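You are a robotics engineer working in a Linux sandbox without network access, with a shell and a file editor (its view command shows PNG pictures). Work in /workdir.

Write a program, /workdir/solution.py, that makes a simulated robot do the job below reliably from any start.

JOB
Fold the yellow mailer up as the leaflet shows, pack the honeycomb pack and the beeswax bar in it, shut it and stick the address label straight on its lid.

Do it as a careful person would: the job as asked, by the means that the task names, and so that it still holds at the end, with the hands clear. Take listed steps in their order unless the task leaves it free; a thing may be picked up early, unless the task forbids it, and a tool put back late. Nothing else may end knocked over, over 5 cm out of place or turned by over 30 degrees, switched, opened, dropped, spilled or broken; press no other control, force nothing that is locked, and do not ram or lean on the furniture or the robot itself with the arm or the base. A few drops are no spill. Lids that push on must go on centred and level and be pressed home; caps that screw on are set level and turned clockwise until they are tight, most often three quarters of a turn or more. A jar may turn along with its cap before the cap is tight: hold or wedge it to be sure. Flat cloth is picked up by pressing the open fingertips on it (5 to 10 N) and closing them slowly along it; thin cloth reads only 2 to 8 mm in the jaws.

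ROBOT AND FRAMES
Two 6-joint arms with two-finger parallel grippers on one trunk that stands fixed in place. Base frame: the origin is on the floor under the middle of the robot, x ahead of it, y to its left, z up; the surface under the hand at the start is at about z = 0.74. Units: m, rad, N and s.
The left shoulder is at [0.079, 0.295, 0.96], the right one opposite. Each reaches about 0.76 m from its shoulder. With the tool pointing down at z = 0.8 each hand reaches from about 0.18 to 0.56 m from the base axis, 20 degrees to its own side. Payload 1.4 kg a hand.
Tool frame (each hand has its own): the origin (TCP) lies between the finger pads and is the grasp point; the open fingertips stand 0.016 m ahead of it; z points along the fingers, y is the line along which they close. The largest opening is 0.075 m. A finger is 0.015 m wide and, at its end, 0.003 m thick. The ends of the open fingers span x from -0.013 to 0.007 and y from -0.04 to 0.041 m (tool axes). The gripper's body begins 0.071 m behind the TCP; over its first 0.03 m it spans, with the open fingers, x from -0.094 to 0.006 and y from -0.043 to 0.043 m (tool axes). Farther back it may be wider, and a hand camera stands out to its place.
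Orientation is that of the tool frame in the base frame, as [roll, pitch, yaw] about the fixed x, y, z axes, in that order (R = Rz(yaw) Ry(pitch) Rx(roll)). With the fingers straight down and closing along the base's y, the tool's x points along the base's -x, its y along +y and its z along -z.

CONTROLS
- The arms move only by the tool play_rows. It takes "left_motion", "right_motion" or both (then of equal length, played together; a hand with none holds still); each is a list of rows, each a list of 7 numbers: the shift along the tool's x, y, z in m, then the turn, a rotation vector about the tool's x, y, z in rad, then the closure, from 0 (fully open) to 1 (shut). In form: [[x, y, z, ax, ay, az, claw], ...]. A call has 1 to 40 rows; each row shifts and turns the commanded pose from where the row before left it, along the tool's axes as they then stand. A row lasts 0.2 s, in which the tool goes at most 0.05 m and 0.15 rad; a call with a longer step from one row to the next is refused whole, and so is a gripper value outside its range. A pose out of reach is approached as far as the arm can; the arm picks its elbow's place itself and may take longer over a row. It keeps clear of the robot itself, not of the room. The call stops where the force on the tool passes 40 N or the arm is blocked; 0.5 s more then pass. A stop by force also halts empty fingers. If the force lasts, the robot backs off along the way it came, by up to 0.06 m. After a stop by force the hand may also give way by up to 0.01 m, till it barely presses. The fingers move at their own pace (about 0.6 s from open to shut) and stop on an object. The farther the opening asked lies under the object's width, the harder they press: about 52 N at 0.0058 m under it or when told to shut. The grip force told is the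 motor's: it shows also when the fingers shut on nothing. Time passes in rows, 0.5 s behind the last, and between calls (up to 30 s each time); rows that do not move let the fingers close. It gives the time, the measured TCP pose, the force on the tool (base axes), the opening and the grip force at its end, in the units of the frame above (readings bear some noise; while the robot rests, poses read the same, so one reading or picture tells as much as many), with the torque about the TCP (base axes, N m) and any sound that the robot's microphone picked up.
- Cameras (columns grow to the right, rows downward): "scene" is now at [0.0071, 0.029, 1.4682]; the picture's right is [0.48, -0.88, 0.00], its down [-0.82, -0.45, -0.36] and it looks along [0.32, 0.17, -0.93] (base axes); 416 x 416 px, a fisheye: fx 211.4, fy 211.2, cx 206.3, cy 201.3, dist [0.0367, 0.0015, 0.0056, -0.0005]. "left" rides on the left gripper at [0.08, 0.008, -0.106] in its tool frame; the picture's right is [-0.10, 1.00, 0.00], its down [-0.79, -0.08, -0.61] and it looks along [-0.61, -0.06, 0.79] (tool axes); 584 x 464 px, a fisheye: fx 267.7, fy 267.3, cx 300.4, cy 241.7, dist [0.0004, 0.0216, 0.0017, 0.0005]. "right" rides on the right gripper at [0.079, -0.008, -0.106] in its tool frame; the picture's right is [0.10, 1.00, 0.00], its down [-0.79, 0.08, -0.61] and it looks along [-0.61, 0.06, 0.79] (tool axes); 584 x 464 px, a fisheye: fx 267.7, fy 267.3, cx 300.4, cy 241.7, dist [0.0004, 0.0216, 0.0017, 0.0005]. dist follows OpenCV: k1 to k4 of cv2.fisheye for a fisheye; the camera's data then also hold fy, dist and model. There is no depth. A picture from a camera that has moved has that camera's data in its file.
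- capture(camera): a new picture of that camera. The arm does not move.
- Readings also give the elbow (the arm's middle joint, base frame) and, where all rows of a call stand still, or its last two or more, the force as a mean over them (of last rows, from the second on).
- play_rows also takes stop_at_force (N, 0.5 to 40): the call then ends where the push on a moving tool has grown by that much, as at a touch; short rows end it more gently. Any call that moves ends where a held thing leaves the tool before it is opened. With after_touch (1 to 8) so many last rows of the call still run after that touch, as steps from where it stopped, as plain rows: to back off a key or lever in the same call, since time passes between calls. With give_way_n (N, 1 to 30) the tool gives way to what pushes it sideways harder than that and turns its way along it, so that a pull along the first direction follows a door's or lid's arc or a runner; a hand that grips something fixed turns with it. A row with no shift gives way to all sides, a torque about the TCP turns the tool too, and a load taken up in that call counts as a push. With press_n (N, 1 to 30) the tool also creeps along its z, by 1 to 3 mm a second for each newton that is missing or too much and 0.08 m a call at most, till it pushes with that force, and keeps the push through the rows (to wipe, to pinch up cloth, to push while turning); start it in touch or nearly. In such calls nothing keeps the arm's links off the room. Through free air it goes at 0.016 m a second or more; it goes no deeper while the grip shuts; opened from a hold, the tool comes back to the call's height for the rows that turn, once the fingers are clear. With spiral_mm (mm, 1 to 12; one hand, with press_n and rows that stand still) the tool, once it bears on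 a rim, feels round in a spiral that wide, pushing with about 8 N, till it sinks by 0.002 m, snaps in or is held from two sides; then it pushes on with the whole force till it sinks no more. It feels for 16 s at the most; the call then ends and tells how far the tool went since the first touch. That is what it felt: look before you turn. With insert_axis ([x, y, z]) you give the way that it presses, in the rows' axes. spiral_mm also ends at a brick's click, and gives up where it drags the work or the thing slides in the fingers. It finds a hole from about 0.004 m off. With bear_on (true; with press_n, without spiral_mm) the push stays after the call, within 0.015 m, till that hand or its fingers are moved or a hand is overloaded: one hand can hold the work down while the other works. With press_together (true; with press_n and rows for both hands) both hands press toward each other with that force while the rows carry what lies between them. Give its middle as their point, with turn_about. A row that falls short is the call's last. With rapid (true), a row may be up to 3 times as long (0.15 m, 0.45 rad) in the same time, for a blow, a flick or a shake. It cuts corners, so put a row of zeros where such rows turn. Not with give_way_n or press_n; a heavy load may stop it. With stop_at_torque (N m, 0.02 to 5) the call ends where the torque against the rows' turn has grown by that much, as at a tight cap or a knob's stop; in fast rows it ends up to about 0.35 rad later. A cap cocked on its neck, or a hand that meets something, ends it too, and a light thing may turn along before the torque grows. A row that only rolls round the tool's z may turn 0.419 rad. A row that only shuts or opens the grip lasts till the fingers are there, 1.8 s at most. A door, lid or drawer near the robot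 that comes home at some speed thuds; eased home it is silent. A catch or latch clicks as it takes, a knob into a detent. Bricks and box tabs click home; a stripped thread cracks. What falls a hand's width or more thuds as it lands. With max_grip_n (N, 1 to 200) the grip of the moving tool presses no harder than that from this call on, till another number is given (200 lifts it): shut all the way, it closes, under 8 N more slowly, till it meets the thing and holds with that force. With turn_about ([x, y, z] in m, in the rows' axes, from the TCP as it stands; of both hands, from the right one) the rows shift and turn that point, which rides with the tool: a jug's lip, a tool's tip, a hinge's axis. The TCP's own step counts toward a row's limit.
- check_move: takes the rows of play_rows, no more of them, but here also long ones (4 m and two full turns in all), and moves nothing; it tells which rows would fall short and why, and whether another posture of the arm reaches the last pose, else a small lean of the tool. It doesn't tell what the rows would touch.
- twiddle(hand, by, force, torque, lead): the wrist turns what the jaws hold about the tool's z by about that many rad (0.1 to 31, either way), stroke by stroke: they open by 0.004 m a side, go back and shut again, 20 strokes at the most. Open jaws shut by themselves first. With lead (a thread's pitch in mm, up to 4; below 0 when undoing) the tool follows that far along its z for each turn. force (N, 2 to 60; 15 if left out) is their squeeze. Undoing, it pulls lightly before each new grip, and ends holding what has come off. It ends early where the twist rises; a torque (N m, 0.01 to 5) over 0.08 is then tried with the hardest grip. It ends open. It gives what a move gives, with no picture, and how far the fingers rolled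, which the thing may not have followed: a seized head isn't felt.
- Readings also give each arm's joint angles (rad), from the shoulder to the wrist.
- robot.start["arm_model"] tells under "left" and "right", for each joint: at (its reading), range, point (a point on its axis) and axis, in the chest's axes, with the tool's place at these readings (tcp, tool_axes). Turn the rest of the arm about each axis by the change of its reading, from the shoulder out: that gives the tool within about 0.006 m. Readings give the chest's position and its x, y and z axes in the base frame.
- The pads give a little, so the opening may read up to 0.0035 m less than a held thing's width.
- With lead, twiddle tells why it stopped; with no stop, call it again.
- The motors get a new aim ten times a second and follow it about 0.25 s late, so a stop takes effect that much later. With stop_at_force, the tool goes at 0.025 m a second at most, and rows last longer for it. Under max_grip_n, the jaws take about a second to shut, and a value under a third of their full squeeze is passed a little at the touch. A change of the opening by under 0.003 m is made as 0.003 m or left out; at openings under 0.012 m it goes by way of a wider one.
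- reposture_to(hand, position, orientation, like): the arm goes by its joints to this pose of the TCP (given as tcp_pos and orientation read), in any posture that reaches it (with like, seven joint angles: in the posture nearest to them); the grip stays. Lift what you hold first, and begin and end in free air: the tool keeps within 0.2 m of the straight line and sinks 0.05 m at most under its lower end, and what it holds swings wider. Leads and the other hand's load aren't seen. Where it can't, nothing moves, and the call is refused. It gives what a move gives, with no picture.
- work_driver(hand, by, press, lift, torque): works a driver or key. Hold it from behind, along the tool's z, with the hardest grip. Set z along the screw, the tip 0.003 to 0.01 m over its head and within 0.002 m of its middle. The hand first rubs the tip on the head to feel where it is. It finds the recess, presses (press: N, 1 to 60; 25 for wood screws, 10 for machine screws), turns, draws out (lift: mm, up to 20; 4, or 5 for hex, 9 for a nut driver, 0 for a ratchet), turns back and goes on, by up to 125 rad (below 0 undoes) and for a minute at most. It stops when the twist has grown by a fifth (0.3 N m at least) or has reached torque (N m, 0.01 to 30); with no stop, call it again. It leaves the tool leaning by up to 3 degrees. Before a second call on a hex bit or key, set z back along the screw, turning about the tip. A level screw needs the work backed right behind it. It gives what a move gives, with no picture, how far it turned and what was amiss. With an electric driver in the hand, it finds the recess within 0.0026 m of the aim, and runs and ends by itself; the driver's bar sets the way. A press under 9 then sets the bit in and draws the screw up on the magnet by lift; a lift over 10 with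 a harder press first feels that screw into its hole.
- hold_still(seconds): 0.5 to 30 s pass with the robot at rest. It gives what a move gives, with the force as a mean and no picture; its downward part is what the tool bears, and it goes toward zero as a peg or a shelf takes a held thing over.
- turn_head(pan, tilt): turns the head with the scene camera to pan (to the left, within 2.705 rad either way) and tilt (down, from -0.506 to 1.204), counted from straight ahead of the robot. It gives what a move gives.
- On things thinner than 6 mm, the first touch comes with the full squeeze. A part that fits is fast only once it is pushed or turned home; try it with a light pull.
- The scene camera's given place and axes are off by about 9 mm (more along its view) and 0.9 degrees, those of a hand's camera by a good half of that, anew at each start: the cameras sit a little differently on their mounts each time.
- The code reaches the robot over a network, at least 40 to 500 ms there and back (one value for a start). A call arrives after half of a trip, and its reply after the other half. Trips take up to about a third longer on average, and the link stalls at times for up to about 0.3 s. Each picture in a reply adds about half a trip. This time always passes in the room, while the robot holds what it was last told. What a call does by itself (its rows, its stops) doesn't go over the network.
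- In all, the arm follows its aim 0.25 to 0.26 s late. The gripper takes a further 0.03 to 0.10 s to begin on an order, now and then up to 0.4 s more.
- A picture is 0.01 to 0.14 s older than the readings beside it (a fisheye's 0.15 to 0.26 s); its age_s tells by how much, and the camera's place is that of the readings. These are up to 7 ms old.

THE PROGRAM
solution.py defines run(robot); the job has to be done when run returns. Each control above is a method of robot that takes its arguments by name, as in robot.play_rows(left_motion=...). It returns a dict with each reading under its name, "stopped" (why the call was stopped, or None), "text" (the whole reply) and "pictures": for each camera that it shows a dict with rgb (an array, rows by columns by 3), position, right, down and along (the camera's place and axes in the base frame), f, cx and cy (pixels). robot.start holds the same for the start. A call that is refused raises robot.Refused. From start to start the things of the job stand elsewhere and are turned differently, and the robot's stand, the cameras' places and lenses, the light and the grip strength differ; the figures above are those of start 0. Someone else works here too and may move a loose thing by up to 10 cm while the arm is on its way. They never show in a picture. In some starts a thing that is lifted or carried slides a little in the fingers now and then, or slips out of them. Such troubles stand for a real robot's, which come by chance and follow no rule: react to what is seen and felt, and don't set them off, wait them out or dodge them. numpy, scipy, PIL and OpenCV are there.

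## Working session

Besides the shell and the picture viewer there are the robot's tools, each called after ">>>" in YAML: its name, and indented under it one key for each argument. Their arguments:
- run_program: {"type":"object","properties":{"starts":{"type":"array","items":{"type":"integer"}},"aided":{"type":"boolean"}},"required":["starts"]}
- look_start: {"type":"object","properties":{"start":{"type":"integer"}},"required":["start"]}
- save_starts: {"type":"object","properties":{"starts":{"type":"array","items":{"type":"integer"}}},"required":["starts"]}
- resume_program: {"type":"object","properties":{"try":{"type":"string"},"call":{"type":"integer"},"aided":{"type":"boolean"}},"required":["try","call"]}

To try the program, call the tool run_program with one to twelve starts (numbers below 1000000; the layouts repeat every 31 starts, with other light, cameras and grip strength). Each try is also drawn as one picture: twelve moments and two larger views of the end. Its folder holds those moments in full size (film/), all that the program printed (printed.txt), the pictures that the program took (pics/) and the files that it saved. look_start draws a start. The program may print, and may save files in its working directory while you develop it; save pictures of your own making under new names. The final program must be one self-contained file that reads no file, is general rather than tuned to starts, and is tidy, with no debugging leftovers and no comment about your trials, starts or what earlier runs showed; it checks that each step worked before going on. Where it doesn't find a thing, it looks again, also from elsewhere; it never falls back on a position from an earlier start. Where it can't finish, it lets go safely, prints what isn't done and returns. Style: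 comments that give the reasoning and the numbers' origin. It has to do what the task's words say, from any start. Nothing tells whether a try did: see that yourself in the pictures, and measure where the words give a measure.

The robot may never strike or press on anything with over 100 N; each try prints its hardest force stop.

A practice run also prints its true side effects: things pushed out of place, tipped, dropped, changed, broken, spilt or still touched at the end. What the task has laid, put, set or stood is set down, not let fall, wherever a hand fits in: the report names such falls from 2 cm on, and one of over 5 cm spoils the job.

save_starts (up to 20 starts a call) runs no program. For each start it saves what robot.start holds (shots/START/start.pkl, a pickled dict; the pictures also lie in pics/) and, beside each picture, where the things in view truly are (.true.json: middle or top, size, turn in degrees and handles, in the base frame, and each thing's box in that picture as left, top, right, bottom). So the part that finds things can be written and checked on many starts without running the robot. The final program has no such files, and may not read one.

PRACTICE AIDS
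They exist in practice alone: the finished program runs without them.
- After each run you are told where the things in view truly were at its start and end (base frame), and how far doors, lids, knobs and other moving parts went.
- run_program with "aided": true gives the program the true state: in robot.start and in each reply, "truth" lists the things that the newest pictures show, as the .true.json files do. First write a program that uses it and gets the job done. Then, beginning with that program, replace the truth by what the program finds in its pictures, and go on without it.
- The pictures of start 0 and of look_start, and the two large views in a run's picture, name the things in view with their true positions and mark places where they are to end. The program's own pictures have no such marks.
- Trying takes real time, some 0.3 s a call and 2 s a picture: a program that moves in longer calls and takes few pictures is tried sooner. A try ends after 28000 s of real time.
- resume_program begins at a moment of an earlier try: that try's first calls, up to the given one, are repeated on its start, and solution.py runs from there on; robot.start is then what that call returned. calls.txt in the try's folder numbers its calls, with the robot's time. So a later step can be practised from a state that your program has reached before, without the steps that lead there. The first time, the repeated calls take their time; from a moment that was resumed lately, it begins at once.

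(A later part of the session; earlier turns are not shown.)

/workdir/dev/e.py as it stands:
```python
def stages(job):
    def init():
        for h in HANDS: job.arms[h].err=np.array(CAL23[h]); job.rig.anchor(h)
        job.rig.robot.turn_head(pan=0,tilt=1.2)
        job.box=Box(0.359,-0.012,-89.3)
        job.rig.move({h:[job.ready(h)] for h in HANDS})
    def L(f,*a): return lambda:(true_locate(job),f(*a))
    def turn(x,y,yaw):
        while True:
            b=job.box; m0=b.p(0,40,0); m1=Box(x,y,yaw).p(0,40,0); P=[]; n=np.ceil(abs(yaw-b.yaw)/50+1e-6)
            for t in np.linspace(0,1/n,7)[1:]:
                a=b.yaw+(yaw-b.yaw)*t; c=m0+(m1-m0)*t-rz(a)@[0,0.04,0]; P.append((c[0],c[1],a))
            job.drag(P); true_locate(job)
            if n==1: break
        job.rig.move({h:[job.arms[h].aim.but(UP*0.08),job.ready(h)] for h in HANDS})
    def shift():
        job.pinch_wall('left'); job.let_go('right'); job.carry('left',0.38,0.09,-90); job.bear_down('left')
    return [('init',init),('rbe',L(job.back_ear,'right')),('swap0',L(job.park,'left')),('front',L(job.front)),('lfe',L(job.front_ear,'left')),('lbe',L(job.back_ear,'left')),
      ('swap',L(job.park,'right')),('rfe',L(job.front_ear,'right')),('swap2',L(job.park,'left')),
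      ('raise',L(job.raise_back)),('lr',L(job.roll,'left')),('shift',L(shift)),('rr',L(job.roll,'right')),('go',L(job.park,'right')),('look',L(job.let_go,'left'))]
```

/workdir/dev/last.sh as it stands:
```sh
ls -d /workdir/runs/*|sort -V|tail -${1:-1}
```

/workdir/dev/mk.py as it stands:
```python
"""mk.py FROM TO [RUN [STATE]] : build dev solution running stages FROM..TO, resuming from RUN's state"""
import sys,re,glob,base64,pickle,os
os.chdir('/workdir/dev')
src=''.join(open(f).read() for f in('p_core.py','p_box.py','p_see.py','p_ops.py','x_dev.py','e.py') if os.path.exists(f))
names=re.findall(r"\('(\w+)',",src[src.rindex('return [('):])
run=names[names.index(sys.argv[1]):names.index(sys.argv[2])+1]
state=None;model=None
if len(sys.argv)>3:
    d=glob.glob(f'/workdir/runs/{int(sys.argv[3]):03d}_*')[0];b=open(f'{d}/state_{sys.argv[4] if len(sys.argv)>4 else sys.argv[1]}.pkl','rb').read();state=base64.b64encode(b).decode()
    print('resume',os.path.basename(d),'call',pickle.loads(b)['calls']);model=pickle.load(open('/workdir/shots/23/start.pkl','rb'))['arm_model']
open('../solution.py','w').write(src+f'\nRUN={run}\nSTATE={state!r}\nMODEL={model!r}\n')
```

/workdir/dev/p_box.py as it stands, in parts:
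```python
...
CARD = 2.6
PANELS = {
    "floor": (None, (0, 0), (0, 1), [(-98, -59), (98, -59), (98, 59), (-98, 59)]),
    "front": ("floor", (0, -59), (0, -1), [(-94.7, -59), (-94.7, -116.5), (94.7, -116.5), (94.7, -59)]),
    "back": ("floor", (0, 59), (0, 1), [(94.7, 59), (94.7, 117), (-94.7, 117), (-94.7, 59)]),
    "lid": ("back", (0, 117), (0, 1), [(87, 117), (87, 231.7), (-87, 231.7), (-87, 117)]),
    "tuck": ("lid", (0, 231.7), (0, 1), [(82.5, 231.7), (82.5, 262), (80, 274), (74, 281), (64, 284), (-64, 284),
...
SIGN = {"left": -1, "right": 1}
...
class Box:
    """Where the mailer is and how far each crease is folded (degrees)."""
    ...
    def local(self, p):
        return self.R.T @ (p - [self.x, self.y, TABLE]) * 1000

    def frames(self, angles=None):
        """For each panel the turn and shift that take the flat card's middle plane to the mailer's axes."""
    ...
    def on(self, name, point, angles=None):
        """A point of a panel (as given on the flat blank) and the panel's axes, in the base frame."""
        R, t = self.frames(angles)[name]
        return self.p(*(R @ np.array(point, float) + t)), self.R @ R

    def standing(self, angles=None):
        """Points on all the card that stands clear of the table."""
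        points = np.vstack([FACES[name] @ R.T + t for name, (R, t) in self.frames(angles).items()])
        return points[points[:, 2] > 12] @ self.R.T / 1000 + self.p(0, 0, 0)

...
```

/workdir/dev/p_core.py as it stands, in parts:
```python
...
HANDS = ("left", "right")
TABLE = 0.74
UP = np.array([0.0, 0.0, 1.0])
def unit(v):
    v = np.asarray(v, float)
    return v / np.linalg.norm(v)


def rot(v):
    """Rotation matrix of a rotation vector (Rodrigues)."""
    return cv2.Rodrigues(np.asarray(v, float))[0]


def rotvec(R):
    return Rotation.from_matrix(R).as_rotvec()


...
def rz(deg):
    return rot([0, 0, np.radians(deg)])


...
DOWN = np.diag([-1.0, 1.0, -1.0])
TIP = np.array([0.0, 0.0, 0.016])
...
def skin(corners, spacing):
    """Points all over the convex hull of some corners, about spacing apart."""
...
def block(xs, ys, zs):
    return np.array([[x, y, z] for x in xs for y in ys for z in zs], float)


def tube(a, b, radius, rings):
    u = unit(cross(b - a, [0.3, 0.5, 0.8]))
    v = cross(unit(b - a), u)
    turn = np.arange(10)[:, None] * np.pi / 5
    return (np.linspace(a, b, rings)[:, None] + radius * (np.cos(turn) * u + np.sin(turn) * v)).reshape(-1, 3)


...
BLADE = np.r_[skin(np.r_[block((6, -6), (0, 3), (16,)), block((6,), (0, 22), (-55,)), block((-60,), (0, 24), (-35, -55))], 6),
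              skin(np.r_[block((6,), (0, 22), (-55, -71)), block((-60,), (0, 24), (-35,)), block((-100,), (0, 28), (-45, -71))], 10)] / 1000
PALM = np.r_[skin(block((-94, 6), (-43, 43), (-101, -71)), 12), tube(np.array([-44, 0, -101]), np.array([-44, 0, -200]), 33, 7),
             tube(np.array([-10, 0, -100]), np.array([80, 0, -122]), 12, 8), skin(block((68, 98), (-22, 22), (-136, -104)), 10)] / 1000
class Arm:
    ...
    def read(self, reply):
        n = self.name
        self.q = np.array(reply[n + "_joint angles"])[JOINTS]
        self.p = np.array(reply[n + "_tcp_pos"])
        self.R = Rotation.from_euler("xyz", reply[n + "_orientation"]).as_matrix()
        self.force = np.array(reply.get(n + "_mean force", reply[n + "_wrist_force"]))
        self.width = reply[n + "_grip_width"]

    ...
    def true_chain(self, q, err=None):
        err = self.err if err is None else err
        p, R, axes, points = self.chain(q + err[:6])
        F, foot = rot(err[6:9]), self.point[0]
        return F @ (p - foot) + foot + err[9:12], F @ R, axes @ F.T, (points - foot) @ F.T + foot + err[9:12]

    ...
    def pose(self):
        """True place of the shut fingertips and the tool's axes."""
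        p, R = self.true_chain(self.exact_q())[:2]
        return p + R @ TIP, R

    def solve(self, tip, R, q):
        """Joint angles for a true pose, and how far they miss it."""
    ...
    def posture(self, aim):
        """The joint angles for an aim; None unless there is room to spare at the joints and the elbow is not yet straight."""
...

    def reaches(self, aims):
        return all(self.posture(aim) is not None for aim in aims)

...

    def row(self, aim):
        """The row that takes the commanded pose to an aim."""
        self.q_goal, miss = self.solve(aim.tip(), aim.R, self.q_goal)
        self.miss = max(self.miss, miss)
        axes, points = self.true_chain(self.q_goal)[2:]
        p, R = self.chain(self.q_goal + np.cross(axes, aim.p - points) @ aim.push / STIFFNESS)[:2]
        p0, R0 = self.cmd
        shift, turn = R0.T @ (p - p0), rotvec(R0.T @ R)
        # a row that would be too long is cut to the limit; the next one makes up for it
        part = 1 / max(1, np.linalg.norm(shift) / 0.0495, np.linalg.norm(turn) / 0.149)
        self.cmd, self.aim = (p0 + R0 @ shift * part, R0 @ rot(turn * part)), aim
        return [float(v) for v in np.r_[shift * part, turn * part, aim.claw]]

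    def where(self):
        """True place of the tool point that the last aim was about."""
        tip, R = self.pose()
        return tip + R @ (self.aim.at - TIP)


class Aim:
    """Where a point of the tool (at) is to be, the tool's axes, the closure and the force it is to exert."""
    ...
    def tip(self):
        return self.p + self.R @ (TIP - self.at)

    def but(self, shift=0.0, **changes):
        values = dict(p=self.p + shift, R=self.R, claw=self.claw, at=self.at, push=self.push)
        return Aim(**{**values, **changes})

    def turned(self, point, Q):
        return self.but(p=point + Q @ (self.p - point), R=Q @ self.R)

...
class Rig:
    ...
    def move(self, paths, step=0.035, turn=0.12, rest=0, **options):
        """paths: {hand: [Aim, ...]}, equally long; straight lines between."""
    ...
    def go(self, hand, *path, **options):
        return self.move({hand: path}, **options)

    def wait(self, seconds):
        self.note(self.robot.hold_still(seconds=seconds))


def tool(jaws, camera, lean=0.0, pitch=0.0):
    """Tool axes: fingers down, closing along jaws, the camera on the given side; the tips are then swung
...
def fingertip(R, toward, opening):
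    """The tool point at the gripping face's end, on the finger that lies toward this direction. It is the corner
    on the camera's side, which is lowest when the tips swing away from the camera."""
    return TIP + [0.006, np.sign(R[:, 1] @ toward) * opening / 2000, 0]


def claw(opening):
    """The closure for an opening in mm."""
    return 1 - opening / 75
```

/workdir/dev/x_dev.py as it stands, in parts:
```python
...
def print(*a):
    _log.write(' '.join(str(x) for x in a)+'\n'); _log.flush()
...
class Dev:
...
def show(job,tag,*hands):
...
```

View /workdir/v.png

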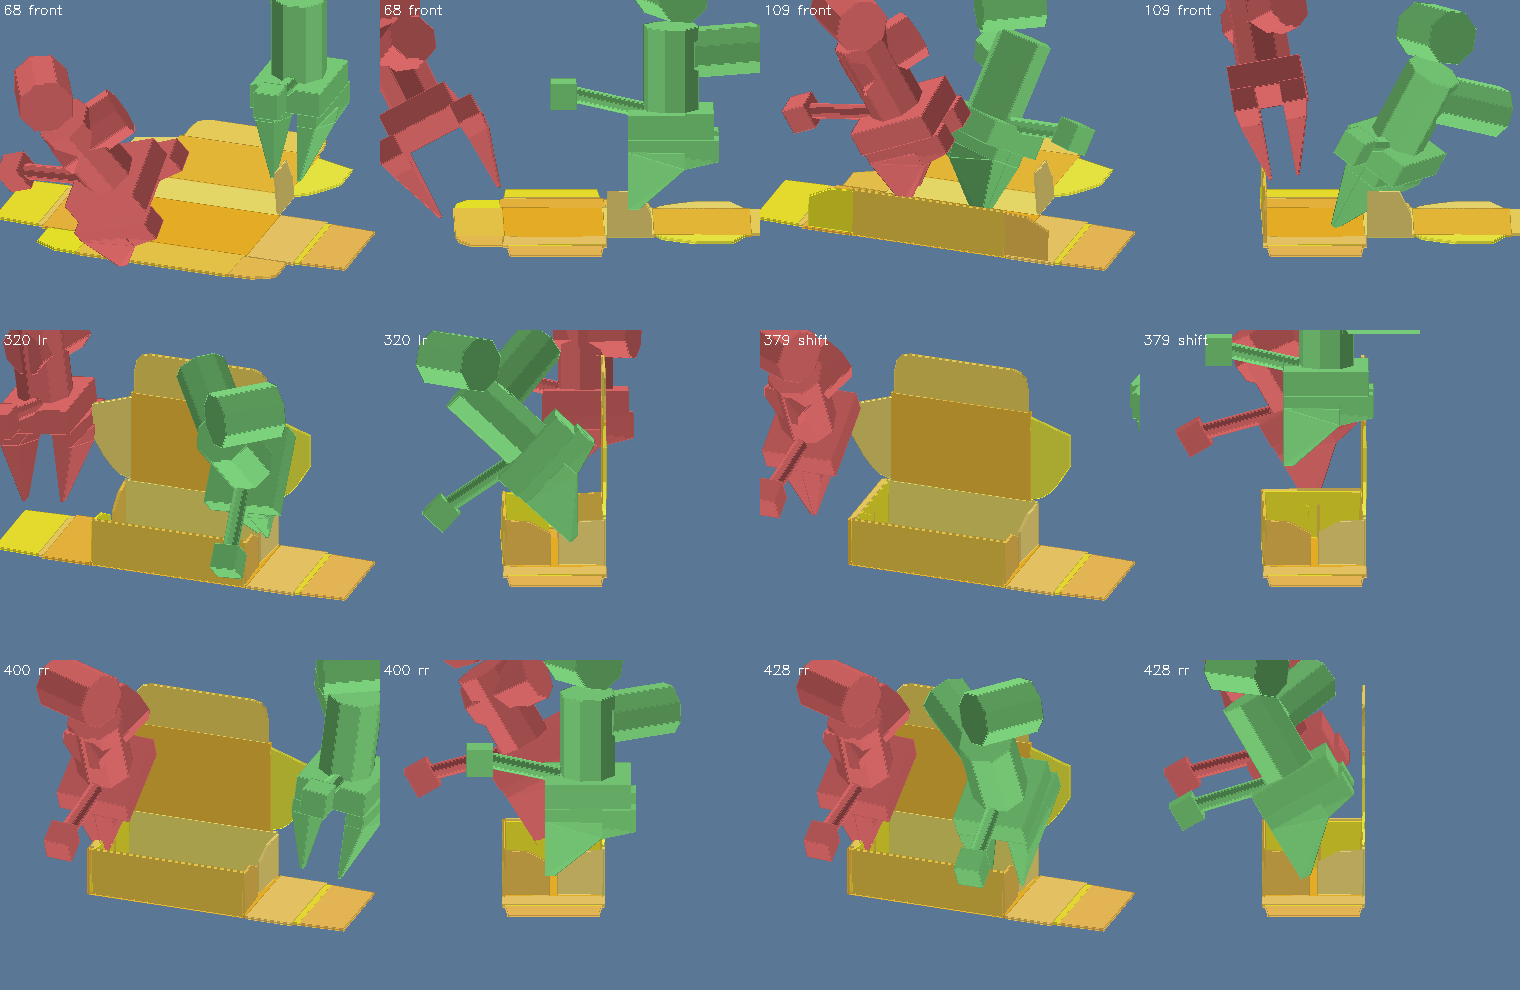

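```bash
cd /workdir/dev; python3 - <<'EOF'
s=open('p_core.py').read()
a=s.index("    def reaches(self"); b=s.index("    def row(self")
s=s[:a]+'''    def aim_at(self, q, claw):
        p, R = self.true_chain(q)[:2]
        return Aim(p + R @ TIP, R, claw)

    def shape(self, q, claw):
        """Points on the hand, the wrist and the forearm."""
        p, R, axes, at = self.true_chain(q)
        finger = BLADE + [0, 0.0375 * (1 - claw), 0]
        return np.r_[np.r_[finger, finger * [1, -1, 1], PALM] @ R.T + p, tube(at[3] - 0.038 * axes[3], at[3] + 0.038 * axes[3], 0.033, 5),
                     tube(at[4] - 0.07 * axes[4], at[4] + 0.02 * axes[4], 0.03, 6), tube(at[3], at[2] + 0.04 * UP, 0.03, 14)]

    def sweep(self, aims):
        return np.vstack([self.shape(self.solve(aim.tip(), aim.R, self.q_home)[0], aim.claw) for aim in aims])

'''+s[b:]
open('p_core.py','w').write(s)
EOF
cat > p_ops.py <<'EOF'


OTHER = {"left": "right", "right": "left"}
SETTLE = 7.0
SLIDING = 0.5
X, Y = np.array([1.0, 0, 0]), np.array([0, 1.0, 0])
PLATFORM = skin(block((0.1, 0.14), (-0.4, 0.4), (0.85, 0.9)), 0.015)


def gap(points, tree):
    return min(tree.query(points, distance_upper_bound=0.04)[0].min(), 0.04)


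class Room:
    """How much room a hand has, as a part of what it needs: 25 mm to the robot, 10 mm to card and things, 15 mm over the table."""

    def __init__(self, arm, hard, soft):
        self.arm = arm
        self.hard, self.soft = cKDTree(np.vstack([PLATFORM] + hard)), cKDTree(np.vstack([PLATFORM] + soft))

    def at(self, q, claw, tips=True):
        points = self.arm.shape(q, claw)
        low = points[:, 2] if tips else points[np.linalg.norm(points - self.arm.aim_at(q, claw).p, axis=1) > 0.06, 2]
        return min(gap(points, self.hard) / 0.025, gap(points, self.soft) / 0.01, (low.min() - TABLE) / 0.015)

    def best(self, choices, aims=lambda choice: choice):
        """The first of the choices whose aims are all in reach and have room, else the one that has most."""
        best = (-np.inf, None)
        for choice in choices:
            room = 1.0
            for aim in aims(choice):
                q = self.arm.posture(aim)
                room = min(room, -9 if q is None else self.at(q, aim.claw, False))
                if room <= best[0]:
                    break
            if room > best[0]:
                best = (room, choice)
            if room >= 1:
                break
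        self.left = best[0]
        if best[0] < 0.8: print("tight", self.arm.name, Dev.job.tag, round(best[0], 2))
        return best[1]


class Job:
    def __init__(self, robot):
        self.rig = Rig(robot)
        self.arms = self.rig.arms
        self.box = None
        self.tag = ""
        self.edge = 0.25
        self.things = {}

    def room(self, hand, folds=(None,), beside=None, but=()):
        """The room left by the card in some states (but for the panels worked on) and by the other hand at some aims."""
        other = self.arms[OTHER[hand]]
        beside = [other.aim] if beside is None else beside
        return Room(self.arms[hand], [other.sweep(beside)] if beside else [],
                    [self.box.standing(angles, but) for angles in folds] + list(self.things.values()))

    def travel(self, hand, goal):
        """Go through free air. Lines between postures stay in reach; detours lead over the top or round by the shoulder."""
        arm, room = self.arms[hand], self.room(hand)
        start = arm.aim
        near = lambda aim, q=arm.q_home: arm.solve(aim.tip(), aim.R, q)[0]
        first, last = arm.q_goal, near(goal)
        ends = min(1, room.at(first, start.claw) * 0.9, room.at(last, goal.claw) * 0.9)
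        lifts = [(0, 0, 0), (0, 0, 0.06), (0, 0, 0.13), (-0.05, -SIGN[hand] * 0.06, 0.08), (0, -SIGN[hand] * 0.12, 0.1), (0, 0, 0.22)]
        outs, ins = [near(start.but(np.array(d)), first) for d in lifts], [near(goal.but(np.array(d)), last) for d in lifts]
        middles = [[], [near(self.ready(hand))], [near(self.ready(hand).but(UP * 0.1))]]
        routes = [[first, a] + m + [b, last] for a in outs for b in ins for m in middles]
        known = {}

        def leg(a, b):
            if (id(a), id(b)) not in known:
                n = int(np.abs(b - a).max() / 0.05) + 2
                known[id(a), id(b)] = min(room.at(q, start.claw if a is first else goal.claw) for q in np.linspace(a, b, n))
            return known[id(a), id(b)]

        best = (-np.inf, None)
        for route in sorted(routes, key=lambda r: np.linalg.norm(np.diff(r, axis=0), axis=1).sum()):
            least = np.inf
            for a, b in zip(route, route[1:]):
                least = min(least, leg(a, b))
                if least <= best[0]:
                    break
            else:
                best = (least, route)
                if least >= ends:
                    break
        if best[0] < ends: print("tight travel", hand, self.tag, round(best[0], 2), round(ends, 2))
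        path = []
        for a, b in zip(best[1], best[1][1:]):
            p, q = arm.aim_at(a, 0), arm.aim_at(b, 0)
            n = int(np.ceil(max(np.linalg.norm(q.p - p.p) / 0.04, np.linalg.norm(rotvec(p.R.T @ q.R)) / 0.125, np.abs(b - a).max() / 0.15) - 0.02))
            path += [arm.aim_at(q, start.claw if a is first else goal.claw) for q in np.linspace(a, b, n + 1)[1:]]
        self.rig.go(hand, *path, goal, step=0.049, turn=0.148)

    def ready(self, hand):
        return Aim([0.33, -SIGN[hand] * 0.33, TABLE + 0.16], DOWN, 0)

    def park(self, *hands):
        """Back out of the work along the fingers, then go aside."""
        for hand in hands or HANDS:
            aim = self.arms[hand].aim
            if aim.push.any():
                aim = aim.but(push=np.zeros(3))
                self.rig.go(hand, aim, aim.but(-aim.R[:, 2] * 0.01 + UP * 0.015))
            self.travel(hand, self.ready(hand).but(claw=aim.claw))

    def hold(self, hand, spots, work, folds, force=18):
        """Pin the card to the table at one of some spots, leaning so as to leave room for the other hand's aims (work)
        and for the card on its way (folds)."""
        arm, room = self.arms[hand], self.room(hand, [None] + folds, work)
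        poses = []
        for i, spot in enumerate(spots):
            for yaw in range(-120, 121, 20):
                for pitch in (0, 15, 30, 42):
                    for lean in (0, -15, 15, -30, 30, -42, 42):
                        R = tool(rz(yaw) @ Y, rz(yaw) @ -X, lean, pitch)
                        tilt = np.degrees(np.arccos(-R[2, 2]))
                        if tilt < 51:
                            poses.append((tilt + 8 * i, Aim(self.box.p(*spot, CARD), R, 1, TIP + [0.006, -0.003 * np.sign(R[2, 1]), 0])))
        pressing = arm.aim.push[2] < 0
        aim = room.best([arm.aim] * int(pressing) + [aim for _, aim in sorted(poses, key=lambda pose: pose[0])], lambda aim: [aim, aim.but(UP * 0.02)])
        if aim is arm.aim:
            return
        if pressing:
            self.rig.go(hand, arm.aim.but(push=np.zeros(3)), arm.aim.but(UP * 0.02, push=np.zeros(3)))
        print("hold", round(room.left, 2), self.box.local(aim.p), aim.R[:, 2], aim.R[:, 0])
        self.travel(hand, aim.but(UP * 0.02))
        self.rig.go(hand, aim, aim.but(push=-UP * force), step=0.008, rest=1)
        self.show("hold", hand)

    def swing(self, hand, name, hinge, camera, least, marks):
        """Aims for the outer finger of the half open hand along an arc about a crease that lies on the table."""
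        hinge, out, camera = self.box.p(*hinge, CARD / 2), self.box.R @ [*PANELS[name][2], 0], self.box.R @ camera

        def arc(angle, radius, push=0.0, lean=10, opening=30, tilt=None):
            R = tool(-out, camera, lean, pitch if tilt is None else tilt)
            c, s = np.cos(np.radians(angle)), np.sin(np.radians(angle))
            along, normal = out * c + UP * s, out * s - UP * c
            return Aim(hinge + (along * radius + normal * CARD / 2) / 1000, R, claw(opening), fingertip(R, out, opening), -along * push)

        pitch = self.room(hand, beside=[], but=[name]).best(range(least, 51, 3), lambda t: [arc(*mark, tilt=t) for mark in marks])
        print("pitch", name, pitch)
        return arc

    def crack(self, hand, name, hinge, length, top, push):
        """A flat panel leaves no gap for a finger. Its edge is lifted by friction, which sets the crease by a few degrees."""
        arc = self.swing(hand, name, hinge, -Y, 0, [(0, length + 9), (top, length)])
        arm, start = self.arms[hand], arc(0, length + 5)
        self.travel(hand, start.but(UP * 0.02))
        for _ in range(3):
            self.rig.go(hand, start.but(UP * 0.003), start.but(-UP * 0.002), step=0.005, rest=1)
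            self.show("touch", hand)
            level = UP * (arm.where()[2] - start.p[2])
            self.rig.go(hand, *[arc(0, length - 1, push).but(level - UP * 0.0005)] * 3,
                        *[arc(a, length - 1, push).but(level + UP * 0.001) for a in np.linspace(2, top, 14)])
            self.show("cracked", hand)
            slipped = (arm.where() - arm.aim.p) @ unit(arm.aim.push) > 0.014
            self.rig.go(hand, arc(top, length + 7).but(level), arc(top / 2, length + 9).but(level))
            self.show("let", hand)
            if not slipped:
                break
        return level

    def over_fold(self, hand, name, arc, near, angle):
        """Card keeps 0.6 of a fold that is held for some seconds, so a right angle takes a fold of about 155 degrees."""
        self.box.angles[name] = angle
        self.rig.go(hand, arc(48, near - 1, 1, 20), *[arc(a, near, 0, np.clip(20 - (a - 60) / 5, 10, 20)) for a in np.linspace(60, angle, 9)], step=0.012)
        self.show("folded", hand)
        self.rig.wait(SETTLE)
        self.box.angles[name] = 0.6 * angle
        self.rig.go(hand, *[arc(a, near + 2) for a in np.linspace(angle - 10, 0.6 * angle - 20, 5)], step=0.02)
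        self.show("free", hand)
        self.rig.go(hand, self.arms[hand].aim.but(UP * 0.03))

    def back_ear(self, side):
        s, name, length, near, angle = SIGN[side], side + " back ear", 53.8, 42, 157
        hinge, marks = (s * 94.7, 82), [(0, length + 7, 0, 20), (45, near, 0, 20), (90, near), (130, near), (angle, near)]
        arc = self.swing(side, name, hinge, -Y, 10, marks)
        self.hold(OTHER[side], [(-s * 55, 25), (-s * 70, 30)], [arc(*mark) for mark in marks], [{name: a} for a in np.linspace(0, angle, 16)])
        level = self.crack(side, name, hinge, length, 42, 7) + UP * 0.002
        self.rig.go(side, arc(0, length + 5, 0, 20).but(level), step=0.008, rest=1)
        self.rig.go(side, *[arc(a, length - 4 - a / 4, 3.5, 20).but(level) for a in range(0, 37, 6)], step=0.01)
        self.show("raised", side)
        self.over_fold(side, name, arc, near, angle)

    def on_ear(self, side, back, pitch, opening):
        """The hand astride a back ear that is folded in, with the back wall at some angle."""
        name = side + " back ear"
        p = self.box.on(name, (SIGN[side] * 130.7, 93, 0), {"back": back, name: 90})[0]
        return Aim(p, self.box.R @ tool(X, -Y, 0, pitch), claw(opening))

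    def least_pitch(self, side):
        return self.room(side, beside=[], but=[side + " back ear"]).best(range(0, 31, 3), lambda t: [self.on_ear(side, 0, t, 30)])

    def pinch(self, hand, aim, depth=0.03):
        self.travel(hand, aim.but(-aim.R[:, 2] * depth))
        self.rig.go(hand, aim, step=0.015)
        self.rig.go(hand, aim.but(claw=1), rest=1)
        self.show("pinched", hand)

    def let_go(self, hand, depth=0.045):
        aim = self.arms[hand].aim.but(claw=claw(25), push=np.zeros(3))
        self.rig.go(hand, aim, rest=2)
        self.show("let go", hand)
        self.rig.go(hand, aim.but(-aim.R[:, 2] * depth), step=0.02)

    def front(self):
        """The front wall's crease is too stiff for a lift by friction. The right hand tilts the whole blank by an ear,
        and lays the wall's edge on a finger of the left."""
        box, near, angle = self.box, 45.5, 152
        marks = [(0, 68, 0, 28, 75), (0, near, 0, 28, 75), (45, near, 0, 20), (90, near), (130, near), (angle, near)]
        arc = self.swing("left", "front", (-35, -59), -X, 25, marks)
        ear = self.on_ear("right", 0, self.least_pitch("right"), 30)
        before, under = [arc(*mark).but(UP * 0.003) for mark in marks[:2]]
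        self.park("left")
        self.pinch("right", ear)
        self.travel("left", before.but(UP * 0.02))
        self.rig.go("left", before, step=0.01)
        self.rig.go("right", ear.but(claw=1).turned(box.p(0, 284, 0), rot(box.R @ X * -0.085)), step=0.005, rest=1)
        self.show("tilted", "right")
        self.rig.go("left", under, step=0.008)
        self.show("under", "left")
        self.rig.go("right", ear.but(UP * 0.004, claw=1), step=0.004, rest=1)
        self.show("laid", "left", "right")
        self.let_go("right")
        self.hold("right", [(20, 25), (40, 25), (60, 25)], [arc(*mark) for mark in marks], [{"front": a} for a in np.linspace(0, angle, 16)], 22)
        self.show("pressed", "left")
        self.rig.go("left", *[arc(a, near - a / 8, 5, 28 - a / 5, 75 - a).but(UP * 0.003) for a in range(0, 37, 6)], step=0.01)
        self.show("raised", "left")
        self.over_fold("left", "front", arc, near, angle)

    def front_ear(self, side):
        box, s, name = self.box, SIGN[side], side + " front ear"

        def aim(angle, lift=0.0):
            t = np.clip((angle - 40) / 90, 0, 1)
            R = tool(-Y, s * X, 20 * t, 18)
            a, radius = np.radians(angle), 38 + 6 * t
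            return Aim(box.p(s * (94.7 + radius * np.cos(a)), -59 + radius * np.sin(a), 30 - 12 * t + lift), box.R @ R, 1)

        last = 148
        self.hold(OTHER[side], [(-s * 55, 25), (-s * 70, 30)], [aim(a) for a in (-40, 40, 90, last)], [])
        self.travel(side, aim(-40))
        for angle in np.linspace(20, last, 4):
            self.rig.go(side, *[aim(a) for a in (angle - 30, angle - 15, angle)], step=0.01)
            box.angles[name] = angle + 15
            self.show("ear", side)
        self.rig.wait(SETTLE)
        box.angles[name] = 93
        self.rig.go(side, *[aim(a) for a in range(120, 39, -20)], step=0.015)
        self.show("free", side)

    def raise_back(self):
        box = self.box
        least = max(self.least_pitch(side) for side in HANDS)
        steps = int(np.ceil(90 / (52 - least)))
        turn, side = 90 / steps, HANDS[steps % 2]
        first = max(least, 47 - turn)
        self.park()
        for back in np.arange(steps) * turn:
            self.pinch(side, self.on_ear(side, back, first, 30))
            if back:
                self.let_go(OTHER[side])
                self.park(OTHER[side])
            self.rig.go(side, *[self.on_ear(side, back + b, first + b, 0).but(push=-UP * 5) for b in np.linspace(0, turn, 9)], step=0.012)
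            box.angles["back"] = back + turn
            self.show("up", side)
            side = OTHER[side]
        self.bear_down("right")

    def bear_down(self, hand):
        """A hand that pinches a side of the box presses it down, and twists so as to press the far side down too."""
        aim = self.arms[hand].aim
        self.rig.go(hand, aim.but(R=rot(self.box.R @ Y * -SIGN[hand] * 0.06) @ aim.R, push=-UP * 10), rest=1)
        self.show("bear", hand)

    def astride(self, side, x, z, lean, opening):
        s = SIGN[side]
        R = self.box.R @ tool(-s * X, -Y, lean, 30)
        return Aim(self.box.p(s * x, -14, z), R, claw(opening), fingertip(R, self.box.R @ (-s * X), opening))

    def roll(self, side):
        box, s, arm = self.box, SIGN[side], self.arms[side]
        aim = lambda *at: self.astride(side, *at)
        self.crack(side, side + " inner", (s * 157, -20), 61, 52, 8)
        path = [(213, 7, 35, 0), (206, 22, 35, 0), (194, 35, 35, 0), (178, 47, 35, 0), (150, 68, 38, 0), (120, 82, 40, 15), (98, 84, 40, 35),
                (78, 78, 40, 50), (64, 62, 40, 52), (60, 48, 30, 46), (59, 34, 15, 42), (61, 24, 0, 39), (73, 15, 0, 27)]
        self.rig.go(side, aim(232, 34, 35, 0), aim(227, 7, 35, 0), step=0.012)
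        self.show("beside", side)
        for part in (path[:4], path[4:8], path[8:]):
            self.rig.go(side, *[aim(*at) for at in part], step=0.008)
            self.show(str(part[-1][:2]), side)
        for z in (12, 9, 9):
            self.rig.go(side, aim(76, z + 1, 0, 26), aim(94.5, z, 0, 0), step=0.004, rest=3)
            self.show("shut", side)
            if arm.width < 0.0105:
                break
        self.rig.go(side, aim(82, 12, 0, 25), rest=2)
        self.rig.go(side, aim(82, 75, 0, 25), aim(94.5, 72, 0, 0), rest=1)
        self.show("open", side)
        self.rig.go(side, aim(94.5, 61, 0, 0), aim(94.5, 61, 0, 0).but(push=-UP * 15), step=0.005, rest=2)
        self.show("pressed", side)
        self.rig.go(side, aim(94.5, 61, 0, 0), aim(94.5, 75, 0, 0))
        self.show("off", side)
        box.angles.update({f"{side} {name}": 90 for name in ("outer", "top", "inner")})

    def pinch_wall(self, side):
        self.pinch(side, Aim(self.box.p(SIGN[side] * 94.5, -14, 34), self.box.R @ tool(X, -Y, 0, 30), claw(35)), 0.045)

    def carry(self, hand, x, y, yaw):
        """Slide the box by the hand that pinches it."""
        old, new, aim = self.box, Box(x, y, yaw, self.box.angles), self.arms[hand].aim
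        self.rig.go(hand, aim.but(p=new.p(*old.local(aim.p)), R=new.R @ old.R.T @ aim.R), step=0.012, turn=0.05, rest=1)
        self.box = new
        self.show("carried", hand)

    def drag(self, poses, force=8.0):
        """Slide the blank through some poses. One hand's fingertips cannot turn it, so both hands press, far apart."""
        box = self.box
        poses = [Box(*pose, box.angles) for pose in [(box.x, box.y, box.yaw)] + poses]
        spots = box.spots()
        tracks = np.array([spots @ b.R.T / 1000 + b.p(0, 0, 0) for b in poses])
        fit = tracks[..., 0].min(0) > self.edge + 0.025
        cost = {}
        for hand, arm in self.arms.items():
            reach = np.linalg.norm((tracks - arm.point[0])[..., :2], axis=2)
            cost[hand] = np.where(fit & (reach.min(0) > 0.27), np.maximum(reach.max(0) - 0.46, 0) ** 2 * 8, 9)
        apart = (tracks[:, :, None, 1] - tracks[:, None, :, 1]).min(0)
        score = np.minimum(apart, 0.2) - 0.1 * apart - cost["left"][:, None] - cost["right"]
        chosen = dict(zip(HANDS, np.unravel_index(np.argmax(score), score.shape)))
        paths = {}
        for hand in HANDS:
            track = tracks[:, chosen[hand]]
            make = lambda pitch: [Aim(p, tool(SIGN[hand] * Y, -X, 15, pitch), 1, TIP + [0.006, -0.003 * SIGN[hand], 0]) for p in track]
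            paths[hand] = self.room(hand, beside=[]).best(make(pitch) for pitch in range(0, 51, 3))
            self.travel(hand, paths[hand][0].but(UP * 0.02))
        self.rig.move({h: [p[0], p[0].but(push=-UP * force)] for h, p in paths.items()}, step=0.01)
        self.show("press", *HANDS)
        # the table's friction is fed forward, or the soft arms would trail by a centimetre or two
        pull = lambda a, b: b.but(push=(-UP + SLIDING * (b.p - a.p) / max(np.linalg.norm(b.p - a.p), 0.001)) * force)
        self.rig.move({h: [pull(a, b) for a, b in zip(p, p[1:])] for h, p in paths.items()}, step=0.012, rest=1)
        self.box = poses[-1]
        self.show("dragged", *HANDS)
        self.rig.move({h: [p[-1].but(push=-UP * force), p[-1], p[-1].but(UP * 0.03)] for h, p in paths.items()})
EOF
python3 - <<'EOF'
s=open('p_box.py').read()
s=s.replace('''def standing(self, angles=None):''','''def standing(self, angles=None, but=()):''').replace("in self.frames(angles).items()])\n        return points[","in self.frames(angles).items() if name not in but])\n        return points[")
open('p_box.py','w').write(s)
s=open('e.py').read()
s=s.replace("        job.rig.move({h:[job.ready(h)] for h in HANDS})\n","""        for n,(x,y,yaw,sx,sy,sz) in dict(feeder=(0.421,-0.353,-125,.12,.118,.076),label=(0.385,-0.329,-125,.05,.08,.076),bar=(0.333,0.31,158,.075,.032,.02),pack=(0.346,0.441,-119,.084,.057,.027)).items():
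            job.things[n]=skin(block((-sx/2,sx/2),(-sy/2,sy/2),(0,sz)),0.006)@rz(yaw).T+[x,y,TABLE]
        job.park()
""",1)
s=s.replace("('rbe',L(job.back_ear,'right')),('swap0',L(job.park,'left')),","('drag',L(turn,0.395,0.01,-90)),('rbe',L(job.back_ear,'right')),").replace("('swap2',L(job.park,'left')),","")
s=s.replace("job.let_go('right'); job.carry('left',0.38,0.09,-90)","job.let_go('right'); job.park('right'); job.carry('left',0.39,0.07,-90)")
s=s.replace("        job.rig.move({h:[job.arms[h].aim.but(UP*0.08),job.ready(h)] for h in HANDS})\n","        job.park()\n")
open('e.py','w').write(s)
EOF
python3 mk.py init look && time python3 dry.py 23; grep "hold\|tight\|pitch" /tmp/dry/log.txt
```

```text
init : 
drag : 
rbe : r.right back ear 0@75
front : r.right back ear 0@93, l.front 0@137
lfe : l.left front ear 0@146
lbe : l.left back ear 0@194
swap : 
rfe : r.right front ear 0@228, hh 23@238
raise : l.left back ear 0@266, r.right back ear 0@278, r.right front ear 7@294
lr : r.right front ear 7@295, r.right back ear 0@295, l.left front ear 0@338, l.left back ear 2@339
shift : r.right front ear 7@353, r.right back ear 0@353, l.left front ear 0@356, l.left outer 0@356, l.left top 0@356, l.left inner 0@356
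rr : l.left front ear 0@374, l.left outer 0@374, l.left top 0@374, l.left inner 0@374, r.right front ear 0@418, hh 24@416, r.right back ear 2@419
go : l.left front ear 0@433, l.left outer 0@433, l.left top 0@433, l.left inner 0@433
look : l.left outer 6@439, l.left top 7@442, l.left inner 7@439
time 291 calls 115
pitch right back ear 10
hold 1.0 [-55.   25.    2.6] [ 0.  0. -1.] [-1.  0.  0.]
pitch right back ear 0
pitch front 25
hold 0.91 [60.  25.   2.6] [ 0.5  0.4 -0.8] [-0.9  0.2 -0.4]
pitch left back ear 10
pitch left back ear 0
hold 1.0 [-55.   25.    2.6] [ 0.4 -0.4 -0.8] [-0.9  0.2 -0.5]
pitch left inner 0
pitch right inner 0
real	0m30.495s
user	0m27.616s
sys	0m0.353s
```

>>> run_program:
  starts: [23]
  aided: true

```text
start 23: the program ran to its end; ended at 319 s after 139 calls; force stops 2, the hardest at 59 N; side effects: none; picture: runs/030_start23/film.png
truly, at the start (base frame, m): yellow mailer middle [0.359, -0.012, 0.741], turned -89.0 degrees; honeycomb pack middle [0.346, 0.441, 0.753], turned -119.0 degrees; yellow mailer inside top [0.363, -0.011, 0.743], turned -89.0 degrees; beeswax bar middle [0.333, 0.31, 0.75], turned 158.0 degrees; address label middle [0.385, -0.329, 0.815], turned -125.0 degrees; yellow mailer right outer wall middle [0.36, -0.139, 0.741], turned to -0.0 degrees (shut 90.0, open 0.0); yellow mailer right front ear middle [0.274, -0.133, 0.741], turned to -0.0 degrees (shut 90.0, open 0.0); yellow mailer right wall top middle [0.361, -0.171, 0.741], turned to 0.0 degrees (shut 90.0, open 0.0); yellow mailer front wall middle [0.271, -0.012, 0.741], turned to 0.0 degrees (shut 90.0, open 0.0); yellow mailer right inner wall middle [0.361, -0.203, 0.741], turned to 0.0 degrees (shut 90.0, open 0.0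); yellow mailer right back ear middle [0.447, -0.132, 0.741], turned to 0.0 degrees (shut 90.0, open 0.0); yellow mailer back wall middle [0.447, -0.011, 0.741], turned to -0.0 degrees (shut 90.0, open 0.0); yellow mailer left inner wall middle [0.357, 0.18, 0.741], turned to 0.0 degrees (shut 90.0, open 0.0); yellow mailer left front ear middle [0.271, 0.109, 0.741], turned to -0.0 degrees (shut 90.0, open 0.0); yellow mailer left outer wall middle [0.358, 0.116, 0.741], turned to -0.0 degrees (shut 90.0, open 0.0); yellow mailer right lid wing middle [0.536, -0.118, 0.741], turned to 0.0 degrees (shut 90.0, open 0.0)
truly, at the end (base frame, m): yellow mailer middle [0.412, 0.029, 0.742], turned -95.0 degrees; honeycomb pack middle [0.346, 0.441, 0.753], turned -119.0 degrees; yellow mailer inside top [0.416, 0.029, 0.743], turned -95.0 degrees; beeswax bar middle [0.333, 0.31, 0.75], turned 158.0 degrees; address label middle [0.386, -0.328, 0.815], turned -129.0 degrees; yellow mailer left front ear middle [0.336, 0.158, 0.742], turned to 0.2 degrees (shut 90.0, open 0.0); yellow mailer left outer wall middle [0.423, 0.156, 0.741], turned to -0.0 degrees (shut 90.0, open 0.0); yellow mailer left wall top middle [0.426, 0.189, 0.742], turned to 0.8 degrees (shut 90.0, open 0.0); yellow mailer left inner wall middle [0.429, 0.22, 0.742], turned to -0.2 degrees (shut 90.0, open 0.0); yellow mailer left back ear middle [0.48, 0.118, 0.78], turned to 90.1 degrees (shut 90.0, open 0.0); yellow mailer front wall middle [0.325, 0.037, 0.742], turned to 0.1 degrees (shut 90.0, open 0.0); label feeder middle [0.421, -0.352, 0.777], turned -126.0 degrees; yellow mailer back wall middle [0.491, 0.022, 0.762], turned to 45.0 degrees (shut 90.0, open 0.0); yellow mailer left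 lid wing middle [0.562, 0.125, 0.824], turned to 0.2 degrees (shut 90.0, open 0.0); yellow mailer right inner wall middle [0.395, -0.162, 0.742], turned to -0.0 degrees (shut 90.0, open 0.0); yellow mailer lid middle [0.552, 0.017, 0.823], turned to 0.2 degrees (shut 90.0, open 0.0)
truly, parts that move: yellow mailer right outer wall turns from 90 (shut) to 0 (open) degrees: -0 at the start, -0 to 1.2 on the way, 0 at the end; yellow mailer right front ear turns from 90 (shut) to 0 (open) degrees: -0 at the start, -0 to 0.2 on the way, 0.1 at the end; yellow mailer right wall top turns from 90 (shut) to 0 (open) degrees: 0 at the start, 0 to 0.1 on the way, -0 at the end; yellow mailer front wall turns from 90 (shut) to 0 (open) degrees: 0 at the start, 0 to 3.6 on the way, 0.1 at the end; yellow mailer right inner wall turns from 90 (shut) to 0 (open) degrees: 0 at the start, 0 to 0 on the way, -0 at the end; yellow mailer right back ear turns from 90 (shut) to 0 (open) degrees: 0 at the start, -0.1 to 154.3 on the way, 91.2 at the end; yellow mailer back wall turns from 90 (shut) to 0 (open) degrees: -0 at the start, -0.3 to 91.5 on the way, 45 at the end; yellow mailer left inner wall turns from 90 (shut) to 0 (open) degrees: 0 at the start, -0.2 to 14.6 on the way, -0.2 at the end
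```

```bash
cd /workdir/dev; cut -c1-150 $(./last.sh)/log.txt | grep -v "^pitch\|^hold\|touch\| let " | head -120
```

```text
== init 0.0 0 0
== drag 7.4 5 9
4 located
7 press l:[-77.7 -74.5   1.2] lag[-2.7  0.5 -1.4] F[0.9 1.1 8.6] w0.0 g39 r:[137.2  89.7   2.2] lag[ 2.2 -0.3 -0.4] F[ 0.4  3.  10. ] w0.0 g38
8 dragged l:[-77.1 -73.9   1. ] lag[-2.1  1.1 -1.6] F[ 1.  -5.6  9.8] w0.0 g38 r:[135.   95.    2.2] lag[ 0.   5.  -0.4] F[ 4.2 -6.9  8.6] w0.0 g38 M(
9 located M(3,-2,1)
== rbe 24.8 14 39
11 located
13 hold l:[-57.1  25.1   0.5] lag[-2.1  0.1 -2.1] F[-0.2 -0.6 21.8] w0.0 g39
16 cracked r:[135.4  83.2  33.2] lag[ 0.6  1.2 -4.7] F[ 6.8 -1.1  1.6] w30.6 g2 Rbe=34
19 raised r:[127.3  81.9  23.7] lag[-1.2 -0.1 -3.7] F[ 2.1  2.4 -2.6] Rbe=43
20 folded r:[57.5 81.8 20.8] lag[ 0.9 -0.2  1.9] F[ 3.7 -4.1  1.1] Rbe=154
22 free r:[108.6  81.   42.2] lag[ 0.6 -1.  -1.1] F[-3.3  6.7 -1.7] Rbe=92
== front 58.8 27 103
23 located
28 pinched r:[94.2 92.2 39. ] lag[-0.5 -0.8  1.7] F[-0.4  1.2  1.7] w2.2 g50 Rbe=89
31 tilted r:[94.4 98.3 50.9] lag[-0.3  1.4 -2.5] F[ 0.7 -3.9 -1. ] w2.2 g50 M(-1,2,-0) tilt4 lid=2
32 under l:[ -35.5 -105.3    2.6] lag[-0.5 -0.8 -0.4] F[-1.6 -3.2  1. ] M(-1,2,-0) tilt4
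33 laid l:[ -35.6 -105.8    2.4] lag[-0.6 -1.3 -0.6] F[-1.  -2.3  1.3] r:[94.  93.1 40.1] lag[-0.7  0.1 -1.2] F[-1.7  7.4 -1. ] w2.2 g50 M(-0,2,-1) ti
37 hold r:[65.6 19.8 -4.6] lag[ 5.6 -5.2 -7.2] F[-1.1  2.2 21.5] w0.0 g38 M(-1,10,-2) front=4 back=0
37 pressed l:[ -36.4 -106.2    2. ] lag[-1.4 -1.7 -1. ] F[ 0.2 -0.4  0.8] M(-1,10,-2)
38 raised l:[-36.9 -80.6  29.8] lag[-1.9 12.4  2.5] F[ 0.6 -0.1 -3.6] M(-2,15,-4) front=0
39 folded l:[-36.5 -21.8  23.2] lag[-1.5 -2.3 -0.6] F[-1.6 -3.7  1.2] M(-2,15,-4)
41 free l:[-35.7 -76.7  43.9] lag[-0.7 -1.2 -1.9] F[ 1.9  2.7 -1.8] M(-2,15,-4)
== lfe 113.3 47 196
42 located M(-2,15,-4)
44 ear l:[-131.9  -46.4   29.2] lag[-1.5 -0.4 -0.8] F[-0.4 -3.3  0.7] w0.0 g36
45 ear l:[-114.5  -23.5   26.2] lag[-1.6  0.4 -0.8] F[-1.1 -4.1  1.4] w0.0 g35
46 ear l:[-85.1 -17.6  20.9] lag[-1.6  0.6 -0.4] F[-1.4 -5.   1.4] w0.0 g36
47 ear l:[-59.3 -36.6  15.6] lag[-1.9 -0.9 -2.4] F[ 1.3  6.2 -2.2] w0.0 g35
49 free l:[-123.7  -36.4   29.2] lag[ 0.1 -1.8 -0.8] F[ 1.1  3.9 -1.1] w0.0 g36
== lbe 132.8 55 225
49 located
52 cracked l:[-134.8   82.5   33.1] lag[ 0.   0.5 -5.4] F[-4.6  2.7  1.2] w30.6 g2 Lbe=33
55 raised l:[-134.7   81.    24.4] lag[-6.3 -1.  -3.7] F[-5.8  2.9  0. ] w30.4 g2 Lbe=30
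56 folded l:[-57.4  81.5  20.3] lag[-0.8 -0.5  1.4] F[-3.  -5.5  1.8] Lbe=154
58 free l:[-109.4   80.1   40.9] lag[-1.5 -1.9 -2.4] F[0.5 2.  0.6] Lbe=92
== swap 162.3 66 268
59 located
== rfe 168.4 69 274
61 located
63 hold l:[-59.5  19.3  -1.8] lag[-4.5 -5.7 -4.4] F[-3.1 -0.4 22.9] w0.0 g39
65 ear r:[130.9 -46.5  30.5] lag[ 0.5 -0.5  0.5] F[ 1.6 -2.3  0.6] w0.0 g38
66 ear r:[113.1 -23.9  27.3] lag[0.3 0.  0.3] F[ 1.7 -3.8  1.2] w0.0 g38
67 ear r:[ 84.2 -16.9  21.9] lag[0.7 1.2 0.6] F[ 2.  -3.4  1. ] w0.0 g39
68 ear r:[ 59.6 -35.9  16.3] lag[ 2.2 -0.2 -1.7] F[-1.2  2.7 -0.3] w0.0 g38
70 free r:[124.  -36.1  29.1] lag[ 0.2 -1.6 -0.9] F[-2.   3.1 -1.2] w0.0 g38
== raise 195.9 79 310
70 located
76 pinched l:[-94.   91.2  37.6] lag[ 0.7 -1.8  0.3] F[-0.4 -1.6  0.6] w2.2 g50 M(-1,-2,-1) Lbe=90
77 up l:[-92.9  56.2  48.6] lag[ 1.8 -1.4 -2.2] F[0.4 2.6 6.8] w2.2 g50 M(-1,-2,-1) back=45
80 pinched r:[95.3 55.8 52. ] lag[ 0.6 -1.8  1.2] F[-0.6  1.2  1.2] w2.2 g50 M(-2,-2,-1) Rbe=89
84 up r:[95.2 21.8 35. ] lag[ 0.5 -1.2 -0.3] F[ 0.1 -2.7  9.9] w2.2 g50 M(-2,-1,-0) back=90
85 bear r:[93.3 19.2 33.2] lag[-1.4 -3.8 -2.1] F[ 4.4 -3.5 13. ] w2.2 g50 M(-2,-0,-0) Rbe=91
== lr 228.5 95 361
85 located M(-2,-0,-0)
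88 cracked l:[-197.5  -22.9   43.3] lag[-2.6 -2.9 -6.6] F[-6.4 -0.8  0.1] w30.6 g3 M(6,1,1) Lo=6 Lt=15 Li=15 Rbe=93
90 beside l:[-227.8  -15.3    6. ] lag[-0.8 -1.3 -1. ] F[-0.3 -0.6  2.1] w0.0 g38 M(6,1,1)
91 (178, 47) l:[-178.   -14.1   46.5] lag[-0.  -0.1 -0.5] F[-0.9  2.  -2.2] w0.0 g38 M(6,1,1)
92 (78, 78) l:[-77.2 -16.6  77.6] lag[ 0.8 -2.6 -0.4] F[-0.4 -3.3  1.5] M(6,1,1)
93 (73, 15) l:[-71.8 -15.3  14.7] lag[ 1.2 -1.3 -0.3] F[0.5 0.5 1.9] M(5,1,1)
94 shut l:[-95.5 -15.1  10.7] lag[-1.  -1.1 -1.3] F[ 1.6  1.5 -0.5] w0.0 g39 M(5,1,1)
96 open l:[-93.5 -14.5  70.7] lag[ 1.  -0.5 -1.3] F[ 0.3 -0.2 -2.1] w0.0 g39 M(5,1,1)
97 pressed l:[-105.9  -44.3   44. ] lag[-11.4 -30.3 -17. ] F[-0.3 -0.8  0.8] w0.0 g38 M(5,1,1)
98 off l:[-93.5 -15.4  72.3] lag[ 1.  -1.4 -2.7] F[-0.2 -0.4 -2.6] w0.0 g39 M(5,1,1)
== shift 261.9 109 420
98 located M(5,1,1)
101 pinched l:[-95.2 -14.9  33.9] lag[-0.7 -0.9 -0.1] F[-1.5 -2.5  1.2] w0.0 g39
105 carried l:[-95.9 -15.6  31.5] lag[-1.4 -1.6 -2.5] F[ 2.   2.5 -1. ] w0.0 g39 M(64,16,-3)
106 bear l:[-99.2 -35.3  23.3] lag[ -4.7 -21.3 -10.7] F[-2.5 -1.4  1.1] w0.0 g39 M(64,16,-2)
== rr 277.1 118 445
106 located M(64,16,-2)
109 cracked r:[180.  -14.5  46.2] lag[-15.    5.5  -3.4] F[ 0.4  1.1 -1.8] M(-24,5,-3)
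stopped: stopped in row 9 (right hand): the force on the tool passed its limit at 59 N (the readings are from after the stop); the commanded pose is n
112 beside r:[222.4  -4.1  27.8] lag[0. 0. 0.] F[-0.7 -1.1  0.2] M(-24,5,-3)
stopped: stopped in row 4 (right hand): the force on the tool passed its limit at 41 N (the readings are from after the stop); the commanded pose is n
114 (178, 47) r:[219.   -1.1  25.5] lag[0. 0. 0.] F[-0.1 -2.1  0.5] M(-24,5,-3)
115 (78, 78) r:[ 78.3 -15.9  77.4] lag[ 0.3 -1.9 -0.6] F[ 1.  -2.8  1.4] M(-24,5,-3)
116 (73, 15) r:[ 71.5 -14.5  15.8] lag[-1.5 -0.5  0.8] F[-1.3 -1.   1.7] M(-24,5,-3)
117 shut r:[ 94.5 -15.4  10.5] lag[-0.  -1.4 -1.5] F[-2.1  2.  -1.2] w0.0 g38 M(-24,5,-3)
119 open r:[ 93.9 -13.7  70.7] lag[-0.6  0.3 -1.3] F[ 0.1 -0.9 -0.4] w0.0 g39 M(-24,5,-3)
120 pressed r:[108.6 -39.3  46.5] lag[ 14.1 -25.3 -14.5] F[-0.3  0.   1.1] w0.0 g38 M(-24,5,-3)
121 off r:[ 93.6 -14.5  72.9] lag[-0.9 -0.5 -2.1] F[-0.5  0.7 -1.4] w0.0 g39 M(-24,5,-3)
== go 312.6 134 493
121 located M(-24,5,-3)
== look 315.4 136 496
122 located
```

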